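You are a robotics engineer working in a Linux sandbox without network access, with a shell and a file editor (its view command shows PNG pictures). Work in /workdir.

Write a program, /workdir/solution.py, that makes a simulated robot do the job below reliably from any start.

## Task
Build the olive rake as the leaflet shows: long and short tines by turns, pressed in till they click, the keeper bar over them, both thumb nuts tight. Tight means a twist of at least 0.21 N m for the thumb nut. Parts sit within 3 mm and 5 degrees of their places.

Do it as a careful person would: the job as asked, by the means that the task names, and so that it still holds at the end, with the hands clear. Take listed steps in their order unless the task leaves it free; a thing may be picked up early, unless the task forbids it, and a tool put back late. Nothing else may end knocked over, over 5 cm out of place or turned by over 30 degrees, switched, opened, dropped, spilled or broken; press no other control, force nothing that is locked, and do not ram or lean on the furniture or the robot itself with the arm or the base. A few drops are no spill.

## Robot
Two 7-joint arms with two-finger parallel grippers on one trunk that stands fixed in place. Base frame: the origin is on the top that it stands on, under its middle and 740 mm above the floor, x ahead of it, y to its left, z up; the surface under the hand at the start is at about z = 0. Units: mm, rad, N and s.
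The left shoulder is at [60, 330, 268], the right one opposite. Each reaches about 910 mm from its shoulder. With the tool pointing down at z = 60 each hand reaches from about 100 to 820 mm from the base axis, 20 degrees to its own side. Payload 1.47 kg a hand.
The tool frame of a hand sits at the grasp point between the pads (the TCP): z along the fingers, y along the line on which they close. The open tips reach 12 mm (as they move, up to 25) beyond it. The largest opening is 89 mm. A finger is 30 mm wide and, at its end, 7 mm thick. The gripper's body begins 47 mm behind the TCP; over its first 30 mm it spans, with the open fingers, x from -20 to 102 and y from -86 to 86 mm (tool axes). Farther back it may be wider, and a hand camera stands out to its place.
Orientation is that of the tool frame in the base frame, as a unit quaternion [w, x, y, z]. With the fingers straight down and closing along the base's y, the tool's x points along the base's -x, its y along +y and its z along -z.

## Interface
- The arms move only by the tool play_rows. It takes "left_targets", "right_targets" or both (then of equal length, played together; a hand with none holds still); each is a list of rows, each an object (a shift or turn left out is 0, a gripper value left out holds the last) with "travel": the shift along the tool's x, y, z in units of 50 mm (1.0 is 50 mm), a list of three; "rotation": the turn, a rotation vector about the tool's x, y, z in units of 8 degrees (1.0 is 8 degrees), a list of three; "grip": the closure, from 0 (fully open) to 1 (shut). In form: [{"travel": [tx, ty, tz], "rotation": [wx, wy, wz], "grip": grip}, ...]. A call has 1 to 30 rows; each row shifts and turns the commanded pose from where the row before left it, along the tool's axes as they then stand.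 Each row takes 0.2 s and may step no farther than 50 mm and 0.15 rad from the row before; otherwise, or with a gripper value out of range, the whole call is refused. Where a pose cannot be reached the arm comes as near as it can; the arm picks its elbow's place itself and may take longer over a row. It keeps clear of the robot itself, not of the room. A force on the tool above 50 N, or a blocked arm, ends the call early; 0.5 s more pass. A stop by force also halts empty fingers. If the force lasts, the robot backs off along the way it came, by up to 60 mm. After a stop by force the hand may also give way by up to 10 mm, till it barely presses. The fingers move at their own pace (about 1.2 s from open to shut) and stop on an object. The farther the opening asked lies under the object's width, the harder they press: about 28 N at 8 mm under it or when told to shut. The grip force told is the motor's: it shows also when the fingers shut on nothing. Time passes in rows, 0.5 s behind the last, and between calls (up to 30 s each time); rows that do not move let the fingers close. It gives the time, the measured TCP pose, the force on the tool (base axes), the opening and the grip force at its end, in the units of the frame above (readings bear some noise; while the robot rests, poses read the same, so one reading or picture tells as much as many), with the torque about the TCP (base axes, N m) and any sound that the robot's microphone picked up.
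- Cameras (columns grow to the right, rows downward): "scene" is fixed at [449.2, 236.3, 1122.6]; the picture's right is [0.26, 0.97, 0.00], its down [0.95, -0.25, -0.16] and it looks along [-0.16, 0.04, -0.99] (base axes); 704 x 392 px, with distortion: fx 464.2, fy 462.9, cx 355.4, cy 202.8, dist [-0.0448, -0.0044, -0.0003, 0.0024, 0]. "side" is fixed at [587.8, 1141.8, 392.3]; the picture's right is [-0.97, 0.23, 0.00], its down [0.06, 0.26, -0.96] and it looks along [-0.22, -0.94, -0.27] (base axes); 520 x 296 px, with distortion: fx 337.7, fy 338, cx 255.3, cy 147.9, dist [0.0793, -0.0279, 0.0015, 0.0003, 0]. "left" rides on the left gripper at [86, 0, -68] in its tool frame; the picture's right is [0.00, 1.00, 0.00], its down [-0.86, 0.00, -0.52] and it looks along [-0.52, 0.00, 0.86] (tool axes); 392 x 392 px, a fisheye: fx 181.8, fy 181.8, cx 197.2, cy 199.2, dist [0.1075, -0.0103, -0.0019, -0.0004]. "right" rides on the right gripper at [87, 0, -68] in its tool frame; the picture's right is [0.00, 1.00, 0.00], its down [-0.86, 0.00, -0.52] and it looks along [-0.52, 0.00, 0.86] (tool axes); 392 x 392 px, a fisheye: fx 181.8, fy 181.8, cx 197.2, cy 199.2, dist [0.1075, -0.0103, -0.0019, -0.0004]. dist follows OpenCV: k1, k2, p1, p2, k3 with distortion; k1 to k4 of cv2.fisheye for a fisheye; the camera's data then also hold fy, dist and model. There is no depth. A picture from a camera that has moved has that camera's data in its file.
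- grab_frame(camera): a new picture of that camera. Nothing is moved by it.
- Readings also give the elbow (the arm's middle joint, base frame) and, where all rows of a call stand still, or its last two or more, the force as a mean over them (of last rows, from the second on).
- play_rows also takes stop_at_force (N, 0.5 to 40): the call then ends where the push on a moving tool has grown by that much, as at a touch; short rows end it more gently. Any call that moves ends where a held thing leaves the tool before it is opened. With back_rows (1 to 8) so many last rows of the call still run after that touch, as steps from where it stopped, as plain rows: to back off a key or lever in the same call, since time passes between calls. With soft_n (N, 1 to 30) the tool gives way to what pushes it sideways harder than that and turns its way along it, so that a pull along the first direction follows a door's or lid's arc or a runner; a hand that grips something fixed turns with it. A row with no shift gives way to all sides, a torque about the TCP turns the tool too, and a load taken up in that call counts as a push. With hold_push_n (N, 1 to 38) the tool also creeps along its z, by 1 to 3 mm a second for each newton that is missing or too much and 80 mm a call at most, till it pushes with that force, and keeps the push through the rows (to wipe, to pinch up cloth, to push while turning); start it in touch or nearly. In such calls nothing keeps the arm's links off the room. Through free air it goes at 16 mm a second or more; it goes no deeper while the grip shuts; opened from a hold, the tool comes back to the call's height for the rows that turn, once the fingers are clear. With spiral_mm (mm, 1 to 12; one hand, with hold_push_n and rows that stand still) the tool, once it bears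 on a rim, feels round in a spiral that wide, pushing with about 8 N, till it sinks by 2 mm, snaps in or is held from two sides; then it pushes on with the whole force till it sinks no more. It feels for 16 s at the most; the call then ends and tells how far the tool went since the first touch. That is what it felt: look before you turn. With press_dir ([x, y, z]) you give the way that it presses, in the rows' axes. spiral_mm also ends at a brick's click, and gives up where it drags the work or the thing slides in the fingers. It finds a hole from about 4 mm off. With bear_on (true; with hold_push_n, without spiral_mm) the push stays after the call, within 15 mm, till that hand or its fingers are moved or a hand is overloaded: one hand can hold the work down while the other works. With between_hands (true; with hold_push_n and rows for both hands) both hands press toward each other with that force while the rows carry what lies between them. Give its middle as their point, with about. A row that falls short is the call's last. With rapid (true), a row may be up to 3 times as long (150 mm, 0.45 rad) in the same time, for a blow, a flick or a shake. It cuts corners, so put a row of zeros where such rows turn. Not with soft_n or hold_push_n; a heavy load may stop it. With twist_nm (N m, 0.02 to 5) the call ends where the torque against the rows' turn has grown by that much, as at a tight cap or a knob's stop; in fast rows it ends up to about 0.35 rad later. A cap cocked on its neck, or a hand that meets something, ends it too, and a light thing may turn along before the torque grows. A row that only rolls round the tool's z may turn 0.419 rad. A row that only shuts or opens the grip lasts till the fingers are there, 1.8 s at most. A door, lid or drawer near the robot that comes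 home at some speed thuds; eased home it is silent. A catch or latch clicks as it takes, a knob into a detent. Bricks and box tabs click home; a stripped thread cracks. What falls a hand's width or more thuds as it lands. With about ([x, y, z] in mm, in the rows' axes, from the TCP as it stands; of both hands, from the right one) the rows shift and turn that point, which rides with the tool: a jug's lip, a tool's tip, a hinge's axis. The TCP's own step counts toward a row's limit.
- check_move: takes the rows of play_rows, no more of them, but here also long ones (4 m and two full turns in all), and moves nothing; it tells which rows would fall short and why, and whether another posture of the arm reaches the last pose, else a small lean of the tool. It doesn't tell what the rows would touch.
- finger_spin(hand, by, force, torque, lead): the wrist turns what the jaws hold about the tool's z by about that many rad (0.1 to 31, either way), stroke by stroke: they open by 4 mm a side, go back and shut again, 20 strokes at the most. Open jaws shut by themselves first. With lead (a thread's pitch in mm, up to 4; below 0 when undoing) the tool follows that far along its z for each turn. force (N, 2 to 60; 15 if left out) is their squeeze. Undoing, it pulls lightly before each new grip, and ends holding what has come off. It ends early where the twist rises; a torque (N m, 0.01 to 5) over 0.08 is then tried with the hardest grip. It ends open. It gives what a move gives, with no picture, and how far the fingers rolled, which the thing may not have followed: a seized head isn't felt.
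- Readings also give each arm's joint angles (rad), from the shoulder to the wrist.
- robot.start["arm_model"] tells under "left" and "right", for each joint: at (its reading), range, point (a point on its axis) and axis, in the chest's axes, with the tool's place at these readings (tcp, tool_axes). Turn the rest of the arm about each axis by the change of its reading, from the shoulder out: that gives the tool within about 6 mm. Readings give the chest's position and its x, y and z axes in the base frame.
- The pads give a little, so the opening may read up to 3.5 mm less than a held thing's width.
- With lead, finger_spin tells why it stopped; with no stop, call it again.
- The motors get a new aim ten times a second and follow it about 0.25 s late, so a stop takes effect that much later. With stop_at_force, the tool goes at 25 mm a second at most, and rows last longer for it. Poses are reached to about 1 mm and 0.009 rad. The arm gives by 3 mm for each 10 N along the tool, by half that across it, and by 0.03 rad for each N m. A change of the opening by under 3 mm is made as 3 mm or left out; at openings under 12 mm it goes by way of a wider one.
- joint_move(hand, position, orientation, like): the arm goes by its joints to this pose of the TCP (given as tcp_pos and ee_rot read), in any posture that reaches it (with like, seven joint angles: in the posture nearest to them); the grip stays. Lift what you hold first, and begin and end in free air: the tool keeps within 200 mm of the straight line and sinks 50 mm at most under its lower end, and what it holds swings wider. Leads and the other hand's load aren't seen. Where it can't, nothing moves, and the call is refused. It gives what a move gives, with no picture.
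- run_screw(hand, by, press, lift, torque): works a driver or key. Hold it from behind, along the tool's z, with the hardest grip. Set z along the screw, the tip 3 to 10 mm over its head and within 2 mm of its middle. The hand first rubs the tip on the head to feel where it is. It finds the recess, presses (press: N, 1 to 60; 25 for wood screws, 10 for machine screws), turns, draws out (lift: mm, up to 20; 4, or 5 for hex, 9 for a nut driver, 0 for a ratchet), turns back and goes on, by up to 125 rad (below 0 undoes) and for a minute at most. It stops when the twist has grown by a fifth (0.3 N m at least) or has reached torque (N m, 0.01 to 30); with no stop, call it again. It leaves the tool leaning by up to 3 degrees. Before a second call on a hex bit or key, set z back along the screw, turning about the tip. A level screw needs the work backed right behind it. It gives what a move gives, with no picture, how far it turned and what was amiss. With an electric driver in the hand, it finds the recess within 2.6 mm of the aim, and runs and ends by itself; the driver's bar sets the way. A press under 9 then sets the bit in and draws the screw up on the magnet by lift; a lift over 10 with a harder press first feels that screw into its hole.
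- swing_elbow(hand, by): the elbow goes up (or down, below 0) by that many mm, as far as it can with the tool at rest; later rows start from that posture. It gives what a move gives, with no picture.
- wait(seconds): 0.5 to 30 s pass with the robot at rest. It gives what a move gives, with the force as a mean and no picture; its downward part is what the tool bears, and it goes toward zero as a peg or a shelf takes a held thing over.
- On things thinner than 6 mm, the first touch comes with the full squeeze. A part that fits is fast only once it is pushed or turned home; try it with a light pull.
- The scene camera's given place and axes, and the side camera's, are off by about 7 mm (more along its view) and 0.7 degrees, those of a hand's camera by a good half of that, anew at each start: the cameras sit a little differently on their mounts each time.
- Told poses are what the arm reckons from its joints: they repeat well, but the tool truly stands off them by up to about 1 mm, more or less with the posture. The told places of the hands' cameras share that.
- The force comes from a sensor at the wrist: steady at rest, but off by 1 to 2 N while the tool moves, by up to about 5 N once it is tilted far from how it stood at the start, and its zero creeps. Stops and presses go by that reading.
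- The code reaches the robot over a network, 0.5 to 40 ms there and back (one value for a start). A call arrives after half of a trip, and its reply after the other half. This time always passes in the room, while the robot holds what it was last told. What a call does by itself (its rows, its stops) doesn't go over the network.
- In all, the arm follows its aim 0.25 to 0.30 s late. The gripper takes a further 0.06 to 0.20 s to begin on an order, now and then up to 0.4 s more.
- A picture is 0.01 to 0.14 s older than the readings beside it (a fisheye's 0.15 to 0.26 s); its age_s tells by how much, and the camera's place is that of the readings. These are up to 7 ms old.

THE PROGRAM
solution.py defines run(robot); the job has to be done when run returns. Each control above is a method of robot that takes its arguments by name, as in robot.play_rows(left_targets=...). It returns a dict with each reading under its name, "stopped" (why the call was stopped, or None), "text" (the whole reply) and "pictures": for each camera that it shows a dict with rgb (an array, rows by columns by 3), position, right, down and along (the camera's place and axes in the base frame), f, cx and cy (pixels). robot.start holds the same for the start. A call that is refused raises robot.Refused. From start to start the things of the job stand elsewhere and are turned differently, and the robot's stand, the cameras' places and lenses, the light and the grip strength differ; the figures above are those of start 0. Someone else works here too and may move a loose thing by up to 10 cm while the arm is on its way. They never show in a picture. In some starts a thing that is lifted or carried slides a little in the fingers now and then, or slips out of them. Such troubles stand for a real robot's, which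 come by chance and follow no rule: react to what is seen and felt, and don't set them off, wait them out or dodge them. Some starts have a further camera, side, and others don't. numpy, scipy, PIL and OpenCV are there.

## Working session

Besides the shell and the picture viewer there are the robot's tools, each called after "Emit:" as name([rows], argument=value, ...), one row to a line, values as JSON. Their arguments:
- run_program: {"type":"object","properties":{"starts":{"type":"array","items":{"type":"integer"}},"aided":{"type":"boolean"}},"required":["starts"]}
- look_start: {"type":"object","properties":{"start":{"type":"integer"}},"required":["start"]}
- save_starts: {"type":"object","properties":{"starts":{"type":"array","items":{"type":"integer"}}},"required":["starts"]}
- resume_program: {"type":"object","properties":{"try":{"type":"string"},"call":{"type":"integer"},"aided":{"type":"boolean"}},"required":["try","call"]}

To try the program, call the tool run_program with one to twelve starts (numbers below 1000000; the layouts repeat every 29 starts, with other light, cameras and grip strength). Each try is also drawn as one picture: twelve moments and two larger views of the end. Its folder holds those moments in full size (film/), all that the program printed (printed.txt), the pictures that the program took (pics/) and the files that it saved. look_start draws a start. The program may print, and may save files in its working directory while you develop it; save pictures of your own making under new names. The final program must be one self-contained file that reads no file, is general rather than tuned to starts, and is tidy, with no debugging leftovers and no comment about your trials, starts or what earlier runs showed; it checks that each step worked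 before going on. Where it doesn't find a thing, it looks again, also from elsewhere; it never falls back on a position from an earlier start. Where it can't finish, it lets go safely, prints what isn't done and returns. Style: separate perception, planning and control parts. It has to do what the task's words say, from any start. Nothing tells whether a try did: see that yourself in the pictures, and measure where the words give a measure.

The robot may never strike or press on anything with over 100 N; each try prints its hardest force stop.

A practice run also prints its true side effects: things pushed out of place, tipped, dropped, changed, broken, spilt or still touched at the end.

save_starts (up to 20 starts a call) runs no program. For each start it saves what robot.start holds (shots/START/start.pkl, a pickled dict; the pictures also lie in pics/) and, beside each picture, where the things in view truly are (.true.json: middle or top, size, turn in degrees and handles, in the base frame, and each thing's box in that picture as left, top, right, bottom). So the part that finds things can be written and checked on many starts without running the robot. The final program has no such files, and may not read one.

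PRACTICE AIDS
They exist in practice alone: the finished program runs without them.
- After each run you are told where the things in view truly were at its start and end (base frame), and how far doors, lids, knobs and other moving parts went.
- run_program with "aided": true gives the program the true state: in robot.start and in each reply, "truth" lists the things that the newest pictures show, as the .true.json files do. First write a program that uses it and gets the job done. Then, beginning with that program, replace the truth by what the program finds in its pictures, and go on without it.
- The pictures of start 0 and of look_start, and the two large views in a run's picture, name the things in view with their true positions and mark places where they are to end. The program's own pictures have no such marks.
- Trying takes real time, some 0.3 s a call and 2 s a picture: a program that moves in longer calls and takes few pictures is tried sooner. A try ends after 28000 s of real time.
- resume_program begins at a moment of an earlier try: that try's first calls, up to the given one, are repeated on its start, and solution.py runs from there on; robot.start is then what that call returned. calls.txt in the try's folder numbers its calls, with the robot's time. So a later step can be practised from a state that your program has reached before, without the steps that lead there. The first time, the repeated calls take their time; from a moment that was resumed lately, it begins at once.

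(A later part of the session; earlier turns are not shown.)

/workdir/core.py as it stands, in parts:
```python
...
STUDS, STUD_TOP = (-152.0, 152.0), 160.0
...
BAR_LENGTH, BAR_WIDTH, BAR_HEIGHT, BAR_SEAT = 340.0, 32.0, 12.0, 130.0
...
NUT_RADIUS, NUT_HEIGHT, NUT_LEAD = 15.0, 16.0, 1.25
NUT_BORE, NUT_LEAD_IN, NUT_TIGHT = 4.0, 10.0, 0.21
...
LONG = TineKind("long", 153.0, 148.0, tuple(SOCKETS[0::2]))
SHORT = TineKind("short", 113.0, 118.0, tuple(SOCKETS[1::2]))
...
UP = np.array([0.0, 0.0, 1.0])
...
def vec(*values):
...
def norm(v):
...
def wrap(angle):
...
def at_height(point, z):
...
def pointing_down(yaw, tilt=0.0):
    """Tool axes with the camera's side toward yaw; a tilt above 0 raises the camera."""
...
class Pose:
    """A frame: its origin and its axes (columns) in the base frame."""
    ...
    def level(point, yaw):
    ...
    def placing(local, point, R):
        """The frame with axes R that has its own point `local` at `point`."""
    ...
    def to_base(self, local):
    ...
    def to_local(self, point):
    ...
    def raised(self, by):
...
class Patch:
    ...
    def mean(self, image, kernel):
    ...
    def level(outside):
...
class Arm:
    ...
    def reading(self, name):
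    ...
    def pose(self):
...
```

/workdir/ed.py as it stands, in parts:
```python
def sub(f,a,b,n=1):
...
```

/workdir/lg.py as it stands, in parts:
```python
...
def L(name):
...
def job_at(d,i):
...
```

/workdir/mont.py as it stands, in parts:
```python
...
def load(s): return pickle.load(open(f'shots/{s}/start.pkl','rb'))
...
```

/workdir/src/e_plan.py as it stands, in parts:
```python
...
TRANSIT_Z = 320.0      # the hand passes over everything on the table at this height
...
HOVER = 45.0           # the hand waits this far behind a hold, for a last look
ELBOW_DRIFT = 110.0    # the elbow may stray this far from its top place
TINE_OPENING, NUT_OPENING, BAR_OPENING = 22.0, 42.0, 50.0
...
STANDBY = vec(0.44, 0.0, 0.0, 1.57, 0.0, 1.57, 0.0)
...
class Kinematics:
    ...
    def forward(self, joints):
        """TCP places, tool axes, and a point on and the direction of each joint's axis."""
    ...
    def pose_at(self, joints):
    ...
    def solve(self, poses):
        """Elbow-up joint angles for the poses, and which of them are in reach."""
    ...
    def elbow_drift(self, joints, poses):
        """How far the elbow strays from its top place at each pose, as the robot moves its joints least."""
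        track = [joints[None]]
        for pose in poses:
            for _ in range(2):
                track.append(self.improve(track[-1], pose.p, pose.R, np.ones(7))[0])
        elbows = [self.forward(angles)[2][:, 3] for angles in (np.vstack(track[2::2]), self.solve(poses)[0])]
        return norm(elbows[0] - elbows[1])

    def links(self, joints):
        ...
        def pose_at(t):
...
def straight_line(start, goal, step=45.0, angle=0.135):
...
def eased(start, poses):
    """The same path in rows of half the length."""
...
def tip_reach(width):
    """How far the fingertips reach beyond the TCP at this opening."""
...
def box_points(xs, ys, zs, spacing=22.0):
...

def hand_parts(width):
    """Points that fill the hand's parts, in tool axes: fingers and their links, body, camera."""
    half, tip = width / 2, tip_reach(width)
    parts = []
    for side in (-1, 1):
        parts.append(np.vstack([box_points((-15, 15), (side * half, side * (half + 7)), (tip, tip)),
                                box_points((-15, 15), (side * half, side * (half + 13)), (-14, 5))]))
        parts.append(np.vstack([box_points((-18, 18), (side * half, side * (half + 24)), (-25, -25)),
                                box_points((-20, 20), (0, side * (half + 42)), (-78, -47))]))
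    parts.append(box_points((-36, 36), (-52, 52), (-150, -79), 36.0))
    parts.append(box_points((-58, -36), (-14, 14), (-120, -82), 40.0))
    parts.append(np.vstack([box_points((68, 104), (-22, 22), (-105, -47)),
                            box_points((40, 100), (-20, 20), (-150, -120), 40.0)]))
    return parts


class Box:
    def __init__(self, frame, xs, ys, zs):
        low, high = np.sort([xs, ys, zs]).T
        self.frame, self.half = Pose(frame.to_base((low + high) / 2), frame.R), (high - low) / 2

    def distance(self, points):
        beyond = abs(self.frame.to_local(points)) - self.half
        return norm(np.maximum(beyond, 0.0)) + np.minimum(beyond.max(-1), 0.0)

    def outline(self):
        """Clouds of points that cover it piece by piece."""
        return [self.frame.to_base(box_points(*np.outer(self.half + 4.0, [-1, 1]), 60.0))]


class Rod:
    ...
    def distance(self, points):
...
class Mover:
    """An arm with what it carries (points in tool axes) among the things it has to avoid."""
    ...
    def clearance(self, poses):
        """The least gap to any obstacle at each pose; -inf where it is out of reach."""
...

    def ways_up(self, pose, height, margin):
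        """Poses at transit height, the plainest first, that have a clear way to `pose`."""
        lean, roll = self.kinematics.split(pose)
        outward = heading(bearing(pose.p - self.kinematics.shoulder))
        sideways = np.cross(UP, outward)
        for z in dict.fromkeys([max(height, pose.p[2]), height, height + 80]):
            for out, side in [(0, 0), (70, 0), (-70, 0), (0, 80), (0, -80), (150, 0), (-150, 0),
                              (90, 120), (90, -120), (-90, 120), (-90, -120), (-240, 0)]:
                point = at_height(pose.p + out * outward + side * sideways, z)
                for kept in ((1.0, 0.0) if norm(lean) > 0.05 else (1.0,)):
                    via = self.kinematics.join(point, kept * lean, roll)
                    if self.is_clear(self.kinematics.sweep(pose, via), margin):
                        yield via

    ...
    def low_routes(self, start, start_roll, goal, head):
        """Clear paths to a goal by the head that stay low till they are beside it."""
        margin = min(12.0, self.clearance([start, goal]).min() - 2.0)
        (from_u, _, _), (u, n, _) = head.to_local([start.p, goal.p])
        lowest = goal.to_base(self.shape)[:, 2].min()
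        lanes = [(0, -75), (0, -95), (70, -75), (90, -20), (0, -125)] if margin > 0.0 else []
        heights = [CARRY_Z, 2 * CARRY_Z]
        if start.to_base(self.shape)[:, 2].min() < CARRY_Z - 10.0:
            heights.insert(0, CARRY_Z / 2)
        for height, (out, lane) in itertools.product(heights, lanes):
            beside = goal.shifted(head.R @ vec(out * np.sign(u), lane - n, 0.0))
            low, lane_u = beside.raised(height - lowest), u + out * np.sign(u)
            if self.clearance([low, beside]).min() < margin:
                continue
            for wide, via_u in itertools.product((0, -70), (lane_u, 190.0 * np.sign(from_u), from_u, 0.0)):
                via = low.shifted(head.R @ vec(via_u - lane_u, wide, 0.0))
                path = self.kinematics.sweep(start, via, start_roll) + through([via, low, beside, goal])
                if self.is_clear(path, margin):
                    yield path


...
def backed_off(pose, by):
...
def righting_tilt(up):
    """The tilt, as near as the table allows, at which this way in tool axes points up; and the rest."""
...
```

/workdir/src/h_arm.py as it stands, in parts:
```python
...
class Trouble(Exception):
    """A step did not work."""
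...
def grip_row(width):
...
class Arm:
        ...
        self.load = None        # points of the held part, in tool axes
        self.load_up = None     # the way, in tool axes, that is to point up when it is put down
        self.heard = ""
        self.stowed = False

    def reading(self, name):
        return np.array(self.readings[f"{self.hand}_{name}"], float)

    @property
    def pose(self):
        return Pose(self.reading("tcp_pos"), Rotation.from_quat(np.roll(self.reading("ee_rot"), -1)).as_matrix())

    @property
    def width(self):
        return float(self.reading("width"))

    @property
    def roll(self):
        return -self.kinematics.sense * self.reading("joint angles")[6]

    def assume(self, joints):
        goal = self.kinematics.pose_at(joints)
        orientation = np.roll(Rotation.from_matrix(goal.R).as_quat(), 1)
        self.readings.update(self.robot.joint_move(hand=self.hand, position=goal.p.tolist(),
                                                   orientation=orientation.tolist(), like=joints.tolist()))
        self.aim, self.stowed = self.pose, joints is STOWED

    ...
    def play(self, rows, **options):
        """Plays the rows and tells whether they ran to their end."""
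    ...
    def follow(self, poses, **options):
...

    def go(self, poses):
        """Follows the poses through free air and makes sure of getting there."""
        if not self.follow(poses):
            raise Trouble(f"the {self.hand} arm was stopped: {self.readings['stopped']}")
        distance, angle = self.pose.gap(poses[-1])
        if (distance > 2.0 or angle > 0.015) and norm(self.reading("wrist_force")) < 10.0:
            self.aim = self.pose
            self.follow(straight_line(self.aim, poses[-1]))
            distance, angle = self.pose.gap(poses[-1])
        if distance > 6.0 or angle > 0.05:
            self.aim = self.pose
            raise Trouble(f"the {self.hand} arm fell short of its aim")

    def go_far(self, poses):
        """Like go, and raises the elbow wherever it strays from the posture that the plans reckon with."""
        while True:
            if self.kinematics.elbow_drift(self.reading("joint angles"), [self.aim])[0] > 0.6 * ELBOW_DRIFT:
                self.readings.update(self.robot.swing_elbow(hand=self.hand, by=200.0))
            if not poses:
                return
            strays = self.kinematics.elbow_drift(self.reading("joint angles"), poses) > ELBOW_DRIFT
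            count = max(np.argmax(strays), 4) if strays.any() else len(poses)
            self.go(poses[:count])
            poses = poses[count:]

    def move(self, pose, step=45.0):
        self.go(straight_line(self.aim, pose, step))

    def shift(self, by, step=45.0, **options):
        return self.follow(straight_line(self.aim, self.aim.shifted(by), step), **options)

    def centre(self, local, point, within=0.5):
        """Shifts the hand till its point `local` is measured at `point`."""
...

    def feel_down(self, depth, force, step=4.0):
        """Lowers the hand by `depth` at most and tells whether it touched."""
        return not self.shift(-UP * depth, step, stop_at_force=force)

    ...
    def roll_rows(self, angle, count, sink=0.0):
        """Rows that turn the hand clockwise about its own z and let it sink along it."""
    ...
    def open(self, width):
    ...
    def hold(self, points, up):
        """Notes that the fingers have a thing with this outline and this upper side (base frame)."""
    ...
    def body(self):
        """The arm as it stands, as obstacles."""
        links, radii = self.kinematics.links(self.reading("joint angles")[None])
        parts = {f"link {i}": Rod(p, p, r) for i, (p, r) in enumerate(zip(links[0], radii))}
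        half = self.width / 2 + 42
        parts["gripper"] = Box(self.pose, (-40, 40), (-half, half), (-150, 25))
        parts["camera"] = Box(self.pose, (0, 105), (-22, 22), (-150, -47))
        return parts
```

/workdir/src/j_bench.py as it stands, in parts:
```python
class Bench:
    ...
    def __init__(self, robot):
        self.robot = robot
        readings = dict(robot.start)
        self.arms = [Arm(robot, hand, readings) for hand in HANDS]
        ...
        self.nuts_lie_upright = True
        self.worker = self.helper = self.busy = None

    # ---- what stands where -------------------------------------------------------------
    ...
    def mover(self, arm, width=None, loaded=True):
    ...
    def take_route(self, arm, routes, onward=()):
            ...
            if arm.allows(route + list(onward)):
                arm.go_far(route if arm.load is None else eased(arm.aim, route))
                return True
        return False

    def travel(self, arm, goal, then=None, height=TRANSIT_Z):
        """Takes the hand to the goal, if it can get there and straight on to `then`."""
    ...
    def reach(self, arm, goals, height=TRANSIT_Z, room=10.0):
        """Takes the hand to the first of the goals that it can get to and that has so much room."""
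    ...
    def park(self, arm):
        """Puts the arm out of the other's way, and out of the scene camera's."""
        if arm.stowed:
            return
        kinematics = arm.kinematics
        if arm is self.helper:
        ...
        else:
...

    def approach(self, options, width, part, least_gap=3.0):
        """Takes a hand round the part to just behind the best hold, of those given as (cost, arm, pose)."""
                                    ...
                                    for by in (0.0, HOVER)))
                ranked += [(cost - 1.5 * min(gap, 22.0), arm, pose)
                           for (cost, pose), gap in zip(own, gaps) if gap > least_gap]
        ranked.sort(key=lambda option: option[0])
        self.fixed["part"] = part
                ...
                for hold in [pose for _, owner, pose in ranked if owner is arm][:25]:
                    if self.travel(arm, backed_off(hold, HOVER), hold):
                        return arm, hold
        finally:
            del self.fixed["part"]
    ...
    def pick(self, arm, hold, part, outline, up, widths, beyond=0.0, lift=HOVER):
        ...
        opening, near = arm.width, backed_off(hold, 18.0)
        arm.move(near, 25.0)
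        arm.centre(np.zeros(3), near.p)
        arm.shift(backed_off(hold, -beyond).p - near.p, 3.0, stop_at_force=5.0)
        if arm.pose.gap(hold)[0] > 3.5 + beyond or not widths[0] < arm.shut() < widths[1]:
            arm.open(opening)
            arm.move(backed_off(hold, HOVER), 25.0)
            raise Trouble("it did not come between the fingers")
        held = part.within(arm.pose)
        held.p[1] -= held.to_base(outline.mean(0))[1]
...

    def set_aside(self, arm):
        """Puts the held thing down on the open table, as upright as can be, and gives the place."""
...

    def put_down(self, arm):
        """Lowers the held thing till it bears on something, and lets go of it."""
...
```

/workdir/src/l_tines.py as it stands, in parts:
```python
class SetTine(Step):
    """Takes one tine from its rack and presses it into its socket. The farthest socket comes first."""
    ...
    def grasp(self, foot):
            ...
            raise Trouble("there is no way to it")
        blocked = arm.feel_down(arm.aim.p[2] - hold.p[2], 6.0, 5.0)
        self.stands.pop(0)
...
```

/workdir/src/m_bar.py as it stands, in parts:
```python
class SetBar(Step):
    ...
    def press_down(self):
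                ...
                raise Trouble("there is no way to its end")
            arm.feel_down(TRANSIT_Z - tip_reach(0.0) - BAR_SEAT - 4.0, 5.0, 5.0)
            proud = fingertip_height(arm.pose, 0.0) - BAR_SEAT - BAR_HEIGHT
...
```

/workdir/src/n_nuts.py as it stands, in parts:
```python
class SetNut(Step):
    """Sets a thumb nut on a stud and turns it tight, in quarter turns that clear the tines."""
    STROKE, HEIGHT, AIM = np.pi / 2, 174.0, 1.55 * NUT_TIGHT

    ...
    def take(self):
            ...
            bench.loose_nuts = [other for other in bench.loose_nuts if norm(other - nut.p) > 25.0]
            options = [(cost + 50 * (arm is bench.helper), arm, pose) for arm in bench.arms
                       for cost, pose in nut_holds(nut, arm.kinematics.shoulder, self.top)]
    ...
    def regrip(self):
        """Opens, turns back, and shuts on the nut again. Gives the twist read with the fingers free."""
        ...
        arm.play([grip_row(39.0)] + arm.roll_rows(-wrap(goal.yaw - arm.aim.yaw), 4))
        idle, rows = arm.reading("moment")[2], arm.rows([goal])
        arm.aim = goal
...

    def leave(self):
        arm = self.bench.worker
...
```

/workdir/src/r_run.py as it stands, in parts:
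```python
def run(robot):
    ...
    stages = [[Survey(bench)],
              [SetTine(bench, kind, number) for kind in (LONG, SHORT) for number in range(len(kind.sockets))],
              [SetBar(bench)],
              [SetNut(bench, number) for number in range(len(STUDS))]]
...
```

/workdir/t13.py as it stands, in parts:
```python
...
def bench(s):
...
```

```bash
cd /workdir; python - <<'P'
from lg import *
d=L('026_start13');H=C.Pose.level(*d['head'])
for c in list(range(765,812))+[811,816,820,826,830]+list(range(838,850)):
    e=d['log'][c-1]
    if e['call']!='play_rows' or (793<c<808 and c%3): continue
    j=job_at(d,c);a=j.worker
    print(c,[s for s in e['stack'] if s not in('play','follow','shift','call')][0],H.to_local(a.pose.p).round(1),'yaw',round(np.degrees(C.wrap(a.pose.yaw-H.yaw-np.pi))),'F',(a.reading('wrist_force')@H.R).round(1),'M',a.reading('moment').round(2),a.width,'S' if e['stopped'] else '')
P
```

```text
765 centre [-153.1   -1.2  200.1] yaw 0 F [-0.1  0.4 -0.6] M [-0.04  0.03  0.02] 29.6 
766 centre [-153.    -0.3  200.6] yaw 0 F [-0.1  0.3 -0.8] M [-0.03  0.01  0.02] 29.6 
767 feel_down [-152.8   -0.2  189.4] yaw 0 F [ 0.1  0.5 -0.6] M [-0.03  0.06  0.02] 29.6 S
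768 spiral_in [-154.6   -1.1  179.1] yaw 1 F [-1.9  1.2  6.8] M [ 0.05 -0.01  0.05] 27.8 
769 start [-153.7    0.3  179.3] yaw -44 F [0.3 3.3 7.9] M [0.02 0.   0.05] 27.8 
770 regrip [-154.3   -2.8  173.8] yaw 45 F [0.3 0.3 0.2] M [0.   0.07 0.01] 39.2 
771 regrip [-152.3   -1.2  170. ] yaw 45 F [-3.   0.4  0. ] M [0.04 0.   0.02] 27.8 
772 tighten [-151.7   -0.8  171.6] yaw 19 F [0.4 0.7 2.8] M [-0.15  0.    0.  ] 27.8 S
773 tighten [-151.7   -0.6  171.5] yaw 14 F [-0.1  0.7  2.6] M [-0.1   0.08  0.05] 27.8 
774 tighten [-151.7   -0.6  171.6] yaw 10 F [-0.5  0.6  3.1] M [-0.16  0.1   0.18] 27.8 
775 tighten [-151.8   -1.   171.6] yaw 5 F [0.6 0.  5.3] M [-0.14  0.16  0.16] 27.8 
776 tighten [-151.8   -0.8  171.5] yaw 1 F [-0.1  0.6  3. ] M [-0.15  0.08  0.18] 27.8 
777 tighten [-151.7   -0.9  171.5] yaw -4 F [0.1 0.6 3. ] M [-0.12  0.11  0.15] 27.8 
778 tighten [-151.8   -0.8  171.5] yaw -9 F [-0.1 -0.1  3.4] M [-0.13  0.03  0.14] 27.8 
779 tighten [-151.8   -0.9  171.5] yaw -13 F [-0.4  0.6  2.8] M [-0.08  0.08  0.09] 27.8 
780 tighten [-151.8   -0.9  171.5] yaw -18 F [ 0.3 -0.3  3.3] M [-0.06  0.04  0.09] 27.8 
781 tighten [-151.8   -1.   171.5] yaw -22 F [-0.3  0.4  3. ] M [-0.28 -0.15  0.27] 27.8 
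782 tighten [-151.8   -0.9  171.5] yaw -27 F [-0.1  0.1  3. ] M [-0.28 -0.1   0.21] 27.8 
783 tighten [-151.8   -0.9  171.4] yaw -32 F [-0.2 -0.2  3.2] M [-0.07  0.04  0.04] 27.8 
784 tighten [-151.8   -0.9  171.4] yaw -37 F [-1.  -0.1  3.5] M [-0.09  0.05  0.04] 27.8 
785 tighten [-151.8   -1.   171.4] yaw -41 F [ 0.2 -0.2  3.5] M [-0.06  0.06  0.03] 27.8 
786 tighten [-151.8   -1.   171.4] yaw -46 F [-0.6 -0.6  3.7] M [-0.04  0.04  0.04] 27.8 
787 regrip [-152.1   -0.9  170.3] yaw 45 F [-0.3 -0.  -0.1] M [-0.02 -0.04  0.01] 38.9 
788 regrip [-152.2    0.   172.4] yaw 45 F [-0.1  0.4  0.1] M [0.01 0.   0.03] 27.8 
789 tighten [-152.2    0.   172.4] yaw 40 F [0.1 0.2 0.2] M [0.01 0.   0.04] 27.8 
790 tighten [-152.2    0.   172.4] yaw 36 F [-0.2  0.1  0. ] M [ 0.01 -0.01  0.03] 27.8 
791 tighten [-152.1   -0.1  172.4] yaw 31 F [0.1 0.4 0.1] M [-0.03  0.04  0.03] 27.8 
792 tighten [-152.1   -0.1  172.4] yaw 27 F [-0.2  0.1  0. ] M [-0.03 -0.02  0.02] 27.8 
793 tighten [-152.1   -0.1  172.4] yaw 22 F [0.3 0.3 0.1] M [-0.02  0.02  0.03] 27.8 
795 tighten [-152.    -0.1  172.3] yaw 13 F [-0.3  0.3  0. ] M [-0.02  0.03  0.03] 27.8 
798 tighten [-152.5   -0.2  172.3] yaw -1 F [ 0.4  0.3 -0.2] M [-0.03  0.01  0.03] 27.8 
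801 tighten [-152.5   -0.3  172.3] yaw -15 F [ 0.2  0.2 -0.1] M [0.02 0.03 0.05] 27.8 
804 tighten [-152.5   -0.3  172.2] yaw -28 F [-0.6  0.1 -0.5] M [-0.04 -0.02  0.04] 27.8 
807 tighten [-152.7   -0.6  172.3] yaw -42 F [-0.2  0.4  0.1] M [-0.04  0.    0.04] 27.8 
808 tighten [-152.7   -0.7  172.3] yaw -46 F [-0.1  0.2 -0.3] M [-0.02 -0.02  0.04] 27.8 
809 regrip [-152.7   -0.5  172.3] yaw 45 F [-0.1  0.1  0. ] M [0.01 0.   0.02] 38.9 
810 regrip [-152.8   -0.5  172.3] yaw 45 F [-0.1  0.4 -0.3] M [0.01 0.03 0.01] 28.1 
811 tighten [-152.8   -0.5  172.3] yaw 41 F [-0.1  0.1  0.1] M [ 0.01 -0.02  0.04] 28.1 
811 tighten [-152.8   -0.5  172.3] yaw 41 F [-0.1  0.1  0.1] M [ 0.01 -0.02  0.04] 28.1 
816 tighten [-152.7   -0.5  172.2] yaw 18 F [-0.1 -0.1  0. ] M [0.04 0.01 0.04] 28.1 
820 tighten [-152.7   -0.5  172.2] yaw 0 F [0.2 0.1 0. ] M [0.03 0.01 0.03] 28.1 
826 tighten [-152.8   -0.6  172.1] yaw -28 F [-0.6  0.4  0.1] M [-0.05 -0.01  0.02] 28.1 
830 tighten [-152.8   -1.   172.1] yaw -47 F [-0.4 -0.2  0.3] M [ 0.01 -0.04  0.01] 27.8 
838 regrip [-152.5    0.7  174.1] yaw 45 F [0.1 0.2 0.1] M [0.   0.03 0.  ] 38.9 
839 regrip [-152.3    0.6  174. ] yaw 45 F [ 0.3 -0.1  0.3] M [-0.01 -0.01  0.  ] 28.1 
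840 tighten [-152.4   -0.2  173.6] yaw -45 F [ 0.2 -3.3  1.5] M [-0.04  0.07  0.04] 28.1 
841 regrip [-152.5    0.2  173.5] yaw 45 F [ 0.1 -0.1  0. ] M [0.03 0.   0.01] 38.9 
842 regrip [-152.5    0.2  173.6] yaw 45 F [-0.4  0.1  0.6] M [ 0.   -0.02  0.  ] 28.1 
843 tighten [-152.5   -0.2  173.4] yaw -45 F [-0.7 -3.4  1.5] M [ 0.   -0.01  0.03] 28.1 
844 regrip [-152.7   -0.3  173.3] yaw 45 F [0.1 0.  0.2] M [0.04 0.01 0.01] 38.9 
845 regrip [-152.4    0.5  173.5] yaw 45 F [ 1.6 -1.1  0.7] M [-0.07  0.01 -0.01] 28.1 
846 tighten [-152.4   -0.5  173.2] yaw -45 F [ 0.4 -0.9  0.2] M [ 0.   -0.02  0.05] 28.1 
847 regrip [-152.3    0.8  173.3] yaw 45 F [ 0.1  0.6 -0.1] M [-0.03  0.06  0.02] 38.9 
848 regrip [-152.3    0.6  174.5] yaw 45 F [ 0.1 -0.2  0.2] M [0.03 0.02 0.  ] 28.1 
849 tighten [-152.2   -0.3  173.9] yaw -45 F [-0.6 -4.   3.8] M [-0.09  0.07  0.05] 28.1 
```

```bash
cd /workdir; cat > /tmp/e2.py <<'P'
from ed import *
# hand model
s=open('src/e_plan.py').read()
a=s.index('def hand_parts(width):');b=s.index('class Box:')
s=s[:a]+'''def hand_parts(width):
    """Points that fill the hand's parts, in tool axes: fingers and their links, body, camera."""
    half, tip = width / 2, tip_reach(width)
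    swing = np.arcsin((width - 18.0) / 110.0) + 0.51
    knuckle = vec(7.0, 35.0 + 55.0 * np.sin(swing), -91.0 + 55.0 * np.cos(swing))
    finger = np.vstack([box_points((-15, 15), (half, half + 7), (tip, tip), 16.0),
                        box_points((-15, 15), (half, half + 13), (tip - 45, tip - 13), 17.0)])
    link = np.vstack([np.linspace(vec(16.0, half + 17, tip - 44), knuckle, 5),
                      np.linspace(knuckle, vec(7.0, 47.0, -88.0), 5)])
    link = np.vstack([link, link * vec(-1, 1, 1)])
    return [part * vec(1, side, 1) for side in (-1, 1) for part in (finger, link)] + [
        np.vstack([box_points((-26, 26), (-48, 48), (-88, -52), 27.0),
                   box_points((-36, 36), (-48, 48), (-170, -110), 37.0)]),
        box_points((-60, -36), (-16, 16), (-120, -82), 25.0),
        np.vstack([box_points((68, 104), (-22, 22), (-105, -52), 27.0),
                   box_points((40, 70), (-12, 12), (-130, -100), 31.0)])]


'''+s[b:]
open('src/e_plan.py','w').write(s)
sub('e_plan.py','''ELBOW_DRIFT = 110.0 ''','''CLOSE = 7.0            # the hand feels its way where it passes by something as close as this
FEELING_STEP = 3.0     # a row so short makes even a blow on something rigid harmless
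ELBOW_DRIFT = 110.0 ''')
sub('e_plan.py','''        elbows = [self.forward(angles)[2][:, 3] for angles in (np.vstack(track[2::2]), self.solve(poses)[0])]
        return norm(elbows[0] - elbows[1])
''','''        angles = np.vstack(track[2::2])
        elbows = [self.forward(posture)[2][:, 3] for posture in (angles, self.solve(poses)[0])]
        return np.maximum(norm(elbows[0] - elbows[1]), 130.0 * abs(angles[:, 2]))
''')
sub('e_plan.py','''"""How far the elbow strays from its top place at each pose, as the robot moves its joints least."""''',
'''"""How far the elbow strays or twists from its top place, as the robot moves its joints least."""''')
sub('e_plan.py','''    def ways_up(self, pose, height, margin):''','''    def paced(self, start, route):
        """The route in stretches, as (close, poses). The nearer it passes by anything, the slower."""
        corners, rows = [start] + eased(start, route), []
        gaps = self.clearance(corners)
        for a, b, gap in zip(corners, corners[1:], np.minimum(gaps[:-1], gaps[1:])):
            step = np.interp(gap, [CLOSE, 3 * CLOSE], [FEELING_STEP, 25.0])
            rows += [(gap < CLOSE, pose) for pose in straight_line(a, b, step, step / 200.0)]
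        return [(close, [pose for _, pose in stretch])
                for close, stretch in itertools.groupby(rows, lambda row: row[0])]

    def ways_up(self, pose, height, margin):''')
sub('e_plan.py','[(0, -75), (0, -95), (70, -75), (90, -20), (0, -125)]','[(0, -100), (0, -80), (70, -80), (90, -20), (0, -125)]')
# arm
sub('h_arm.py','''    def go(self, poses):
        """Follows the poses through free air and makes sure of getting there."""
        if not self.follow(poses):
            raise Trouble(f"the {self.hand} arm was stopped: {self.readings['stopped']}")
''','''    def go(self, poses, wary=False):
        """Follows the poses through free air and makes sure of getting there."""
        if not self.follow(poses, **({"stop_at_force": 12.0} if wary else {})):
            raise Trouble(f"the {self.hand} arm met something on its way")
''')
sub('h_arm.py','''    def go_far(self, poses):''','''    def go_far(self, poses, wary):''')
sub('h_arm.py','''            self.go(poses[:count])''','''            self.go(poses[:count], wary)''')
sub('h_arm.py','''    def move(self, pose, step=45.0):
        self.go(straight_line(self.aim, pose, step))
''','''    def move(self, pose, step=45.0):
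        self.go(straight_line(self.aim, pose, step))

    def creep(self, pose):
        self.go(straight_line(self.aim, pose, FEELING_STEP), wary=True)
''')
sub('h_arm.py','def feel_down(self, depth, force, step=4.0):','def feel_down(self, depth, force, step=FEELING_STEP):')
sub('h_arm.py','''        half = self.width / 2 + 42
        parts["gripper"] = Box(self.pose, (-40, 40), (-half, half), (-150, 25))''','''        half = np.vstack(hand_parts(self.width))[:, 1].max()
        parts["gripper"] = Box(self.pose, (-60, 40), (-half, half), (-150, 25))''')
sub('h_arm.py','''    def assume(self, joints):''','''    @property
    def twisted(self):
        """Whether the upper arm has turned over, so that the elbow can't be kept on top."""
        return abs(self.reading("joint angles")[2]) > np.pi / 2

    def assume(self, joints):''')
# bench
sub('j_bench.py','''        self.worker = self.helper = self.busy = None
''','''        self.failed_holds = []
        self.worker = self.helper = self.busy = None
''')
sub('j_bench.py','''                arm.go_far(route if arm.load is None else eased(arm.aim, route))
''','''                for close, poses in self.mover(arm).paced(arm.aim, route):
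                    arm.go_far(poses, close)
''')
sub('j_bench.py','''        if arm.stowed:
            arm.assume(STANDBY)
''','''        if arm.stowed or (arm.twisted and self.reach(arm, [arm.kinematics.pose_at(STANDBY)], 400.0)):
            arm.assume(STANDBY)
''')
sub('j_bench.py','''                ranked += [(cost - 1.5 * min(gap, 22.0), arm, pose)
                           for (cost, pose), gap in zip(own, gaps) if gap > least_gap]
''','''                ranked += [(cost - 1.5 * min(gap, 22.0) + 60 * self.failures_like(pose), arm, pose)
                           for (cost, pose), gap in zip(own, gaps) if gap > least_gap]
''')
sub('j_bench.py','''                    if self.travel(arm, backed_off(hold, HOVER), hold):
                        return arm, hold
''','''                    self.failed_holds.append(hold)      # till pick shows otherwise
                    if self.travel(arm, backed_off(hold, HOVER), hold):
                        return arm, hold
                    self.failed_holds.pop()
''')
sub('j_bench.py','''    def approach(self, options, width, part, least_gap=3.0):''','''    def failures_like(self, hold):
        return sum(np.all(np.less(hold.gap(failed), (20.0, 0.3))) for failed in self.failed_holds)

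    def approach(self, options, width, part, least_gap=3.0):''')
sub('j_bench.py','''        arm.move(near, 25.0)
        arm.centre(np.zeros(3), near.p)
        arm.shift(backed_off(hold, -beyond).p - near.p, 3.0, stop_at_force=5.0)
''','''        arm.creep(near)
        arm.centre(np.zeros(3), near.p)
        arm.shift(backed_off(hold, -beyond).p - near.p, FEELING_STEP, stop_at_force=5.0)
''')
sub('j_bench.py','''            arm.move(backed_off(hold, HOVER), 25.0)
            raise Trouble("it did not come between the fingers")
''','''            arm.creep(backed_off(hold, HOVER))
            raise Trouble("it did not come between the fingers")
        self.failed_holds.clear()
''')
s=open('src/j_bench.py').read()
a=s.index('    def set_aside(self, arm):');b=s.index('    def put_down(self, arm):')
s=s[:a]+'''    def open_places(self, near):
        """Other places on the table, first those where the worker can take a thing most easily."""
        worker, things = self.worker, self.things()
        places = self.head.to_base(box_points((-460, 460), (-265, -105), (0, 0), 41.0)[::2])
        places = places[(places[:, 0] > 100.0) & (norm(places - near) > 40.0)]
        room = np.min([thing.distance(places + UP * 10.0) for thing in things.values()], 0)
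        holds = [Pose(place + UP * 35.0, pointing_down(self.head.yaw + yaw))
                 for place in places for yaw in np.arange(4) * np.pi / 2]
        gaps = Mover(worker.kinematics, worker.hand, np.vstack(hand_parts(NUT_OPENING)), things).clearance(holds)
        radii = norm(places - at_height(worker.kinematics.shoulder, 0.0))
        costs = (norm(places - near) + 10 * np.maximum(abs(radii - 400.0), 110.0)
                 - 20 * np.minimum(room, 65.0) - 30 * np.clip(gaps, 0.0, 40.0).reshape(-1, 4).mean(1))
        return places[np.argsort(costs)]

    def set_aside(self, arm):
        """Puts the held thing down on the open table, as upright as can be, and gives the place."""
        middle, tilt = arm.load.mean(0), righting_tilt(arm.load_up)[0]
        places = self.open_places(at_height(arm.pose.to_base(middle), 0.0))
        for chosen, share, yaws in itertools.product((places[:12], places[12:]), (1.0, 0.75, 0.0),
                                                     [(0, 180), (-90, 90, -45, 45, -135, 135)]):
            rests = [Pose.placing(middle, place, pointing_down(self.head.yaw + yaw, share * tilt))
                     for place in chosen for yaw in np.radians(yaws)]
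            rests = [rest.raised(-rest.to_base(arm.load)[:, 2].min()) for rest in rests]
            gaps = self.mover(arm).clearance([rest.raised(15.0) for rest in rests])
            for rest in itertools.islice(itertools.compress(rests, gaps > 20.0), 6):
                if any(self.travel(arm, rest.raised(HOVER), rest.raised(2.0), z) for z in (90.0, TRANSIT_Z)):
                    self.put_down(arm)
                    return at_height(rest.to_base(middle), 0.0)
        raise Trouble("there is no room to put it down")

'''+s[b:]
open('src/j_bench.py','w').write(s)
# tines
sub('l_tines.py','arm.feel_down(arm.aim.p[2] - hold.p[2], 6.0, 5.0)','arm.feel_down(arm.aim.p[2] - hold.p[2], 6.0)')
sub('m_bar.py','''arm.feel_down(TRANSIT_Z - tip_reach(0.0) - BAR_SEAT - 4.0, 5.0, 5.0)''','''arm.feel_down(TRANSIT_Z - tip_reach(0.0) - BAR_SEAT - 4.0, 5.0)''')
sub('r_run.py','''              [SetTine(bench, kind, number) for kind in (LONG, SHORT) for number in range(len(kind.sockets))],
''','''              [SetTine(bench, LONG, number) for number in range(len(LONG.sockets))],
              [SetTine(bench, SHORT, number) for number in range(len(SHORT.sockets))],
''')
# nuts
sub('n_nuts.py','np.pi / 2, 174.0, 1.55','np.pi / 2, 175.0, 1.55')
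sub('n_nuts.py','cost + 50 * (arm is bench.helper)','cost + 120 * (arm is bench.helper)')
s=open('src/n_nuts.py').read()
a=s.index('        idle, rows = arm.reading("moment")[2], arm.rows([goal])');b=s.index('    def leave(self):')
s=s[:a]+'''        if norm(arm.pose.p - arm.aim.p) > 1.5:
            arm.aim = Pose(arm.pose.p, arm.aim.R)
        idle, rows = arm.reading("moment")[2], arm.rows([goal])
        arm.aim = goal
        arm.play(rows + [grip_row(0.0)])
        if not 25.0 < arm.width < 34.0:
            self.left_on_stud = False
            raise Trouble("it is not on its stud")
        return idle

    def stroke(self, rows):
        """Turns the nut on in so many rows, and bit by bit once it resists. Gives the hardest twist."""
        arm, idle, twist = self.bench.worker, self.regrip(), 0.0
        self.strokes += 1
        if rows:
            arm.play(arm.roll_rows(self.STROKE, rows, 0.4), twist_nm=0.12)
            twist = arm.reading("moment")[2] - idle
        while twist < self.AIM and wrap(arm.aim.yaw - self.top.yaw) > 0.02 - self.STROKE / 2:
            arm.play(arm.roll_rows(0.08, 1))
            twist = max(twist, arm.reading("moment")[2] - idle)
        return twist

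    def tighten(self):
        """Turns the nut down till two strokes in a row have met more than the twist asked for."""
        free_strokes = (STUD_TOP - NUT_LEAD_IN - BAR_SEAT - BAR_HEIGHT) / NUT_LEAD * 4
        twists = [0.0, 0.0]
        while min(twists[-2:]) < 1.2 * NUT_TIGHT:
            if self.strokes > 2 * free_strokes:
                raise Trouble("it does not get tight")
            rows = 0 if twists[-1] > 0.1 else 5 if self.strokes < 0.75 * free_strokes else 12
            twists.append(self.stroke(rows))
        if self.strokes < 0.6 * free_strokes:
            raise Trouble("it binds before it is down on the bar")

'''+s[b:]
open('src/n_nuts.py','w').write(s)
P
PYTHONPATH=. python /tmp/e2.py; ./build.sh; cat t2.py | head -30; grep -n "def truth" -A12 m3.py; python t31.py 026_start16 0 60; python lv.py 026_start16 0 44 x | grep -c grab
```

```text
import pickle,numpy as np,core as C,sys,time
from mont import load
from m3 import frame
np.set_printoptions(precision=2,suppress=True,linewidth=170)
def job(s):
    class R: start=load(s);Refused=Exception
    j=C.Bench(R);H,u,n=frame(s)
    j.head=C.Pose.level(C.at_height(H,0),C.bearing(np.array(u)))
    if j.head.R[:,1]@j.head.p<0: j.head=C.Pose.level(j.head.p,j.head.yaw+np.pi)
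    j.worker,j.helper=sorted(j.arms,key=lambda a:j.head.to_local(a.kinematics.shoulder)[1])
    j.fixed.update(C.surroundings(j.head));j.fixed.update(C.leaflet_room(j.head,[60.0]*10))
    j.fixed["racks"] = C.Box(j.head, (-450, 450), (-40, 20), (0, 170))
    return j
if __name__=='__main__':
  for s in (0,1,2,4):
    j=job(s);arm=j.helper;sh=arm.kinematics.shoulder
    print(s,arm.hand,sh,arm.pose.p,arm.kinematics.limits.round(2).tolist())
    for ang in (-165,-155,-140,-120,-100,-80):
        a=np.radians(ang)*np.sign(sh[1])
        g=arm.kinematics.join(C.at_height(sh+320*C.heading(a),400),np.zeros(3),0.0)
        m=j.mover(arm);path=arm.kinematics.sweep(arm.pose,g,arm.roll)
        print(ang,g.p,m.clearance([g]),m.clearance(path).round())
4:def truth(s): return json.load(open(f'shots/{s}/pics/000_scene.true.json'))['things']
5-def frame(s):
6-    h=[t for t in truth(s) if t['name']=='rake head'][0];H=V(*h['centre'][:2],0);y=A(h['yaw'])
7-    u=V(np.cos(y),np.sin(y),0);return H,u,np.cross([0,0,1.],u)
8-if __name__=='__main__':
9-  ims=[]
10-  for s in [0,1,2,4,5,10]:
11-    c=load(s)['pictures']['scene'];H,u,n=frame(s)
12-    im=warp(c,H,u,-n,(-1000,1000),(-600,500),2.5)[:,:,::-1].copy()
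13-    for x in range(-1000,1000,100): cv2.line(im,(int((x+1000)/2.5),0),(int((x+1000)/2.5),999),(255,255,0) if x else (0,0,255),1)
14-    for z in range(-600,500,100): cv2.line(im,(0,int((600+z)/2.5)),(999,int((600+z)/2.5)),(255,255,0) if z else (0,0,255),1)
15-    ims.append(im)
16-  cv2.imwrite('v/a.png',np.vstack([np.hstack(ims[i:i+2]) for i in(0,2,4)]))
42 finding the head and the racks: the racks can't be told apart
0
```

```bash
cd /workdir && ls && wc -l src/*.py && cat build.sh
```

```text
__pycache__
build.sh
core.py
dev.py
ed.py
keep
lg.py
lv.py
m1.py
m2.py
m3.py
m4.py
mont.py
pics
pv.py
runs
shots
show.py
solution.py
src
start0
t1.py
t10.py
t11.py
t12.py
t13.py
t14.py
t14b.py
t14c.py
t15.py
t16.py
t17.py
t18.py
t19.py
t2.py
t20.py
t21.py
t22.py
t23.py
t24.py
t25.py
t26.py
t27.py
t28.py
t29.py
t3.py
t30.py
t31.py
t4.py
t5.py
t6.py
t7.py
t8.py
t9.py
v
x_drop.py
x_grip.py
x_late.py
x_nuts.py
x_real.py
x_tines.py
   150 src/a_base.py
   210 src/b_view.py
   135 src/c_find.py
   197 src/d_tine.py
   469 src/e_plan.py
   214 src/h_arm.py
   331 src/j_bench.py
   100 src/k_survey.py
   167 src/l_tines.py
    97 src/m_bar.py
   148 src/n_nuts.py
    19 src/r_run.py
    76 src/z_dev.py
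  2313 total
#!/bin/bash
cd /workdir; cat src/[a-y]_*.py > core.py
if [ "$1" = final ]; then cp core.py solution.py; else
python - "$1" <<'P'
import sys
o=open(sys.argv[1]).read() if sys.argv[1] else ''
open('solution.py','w').write(open('core.py').read()+open('src/z_dev.py').read().replace('#OPTIONS',o))
P
fi
python -c "import core, solution"
```

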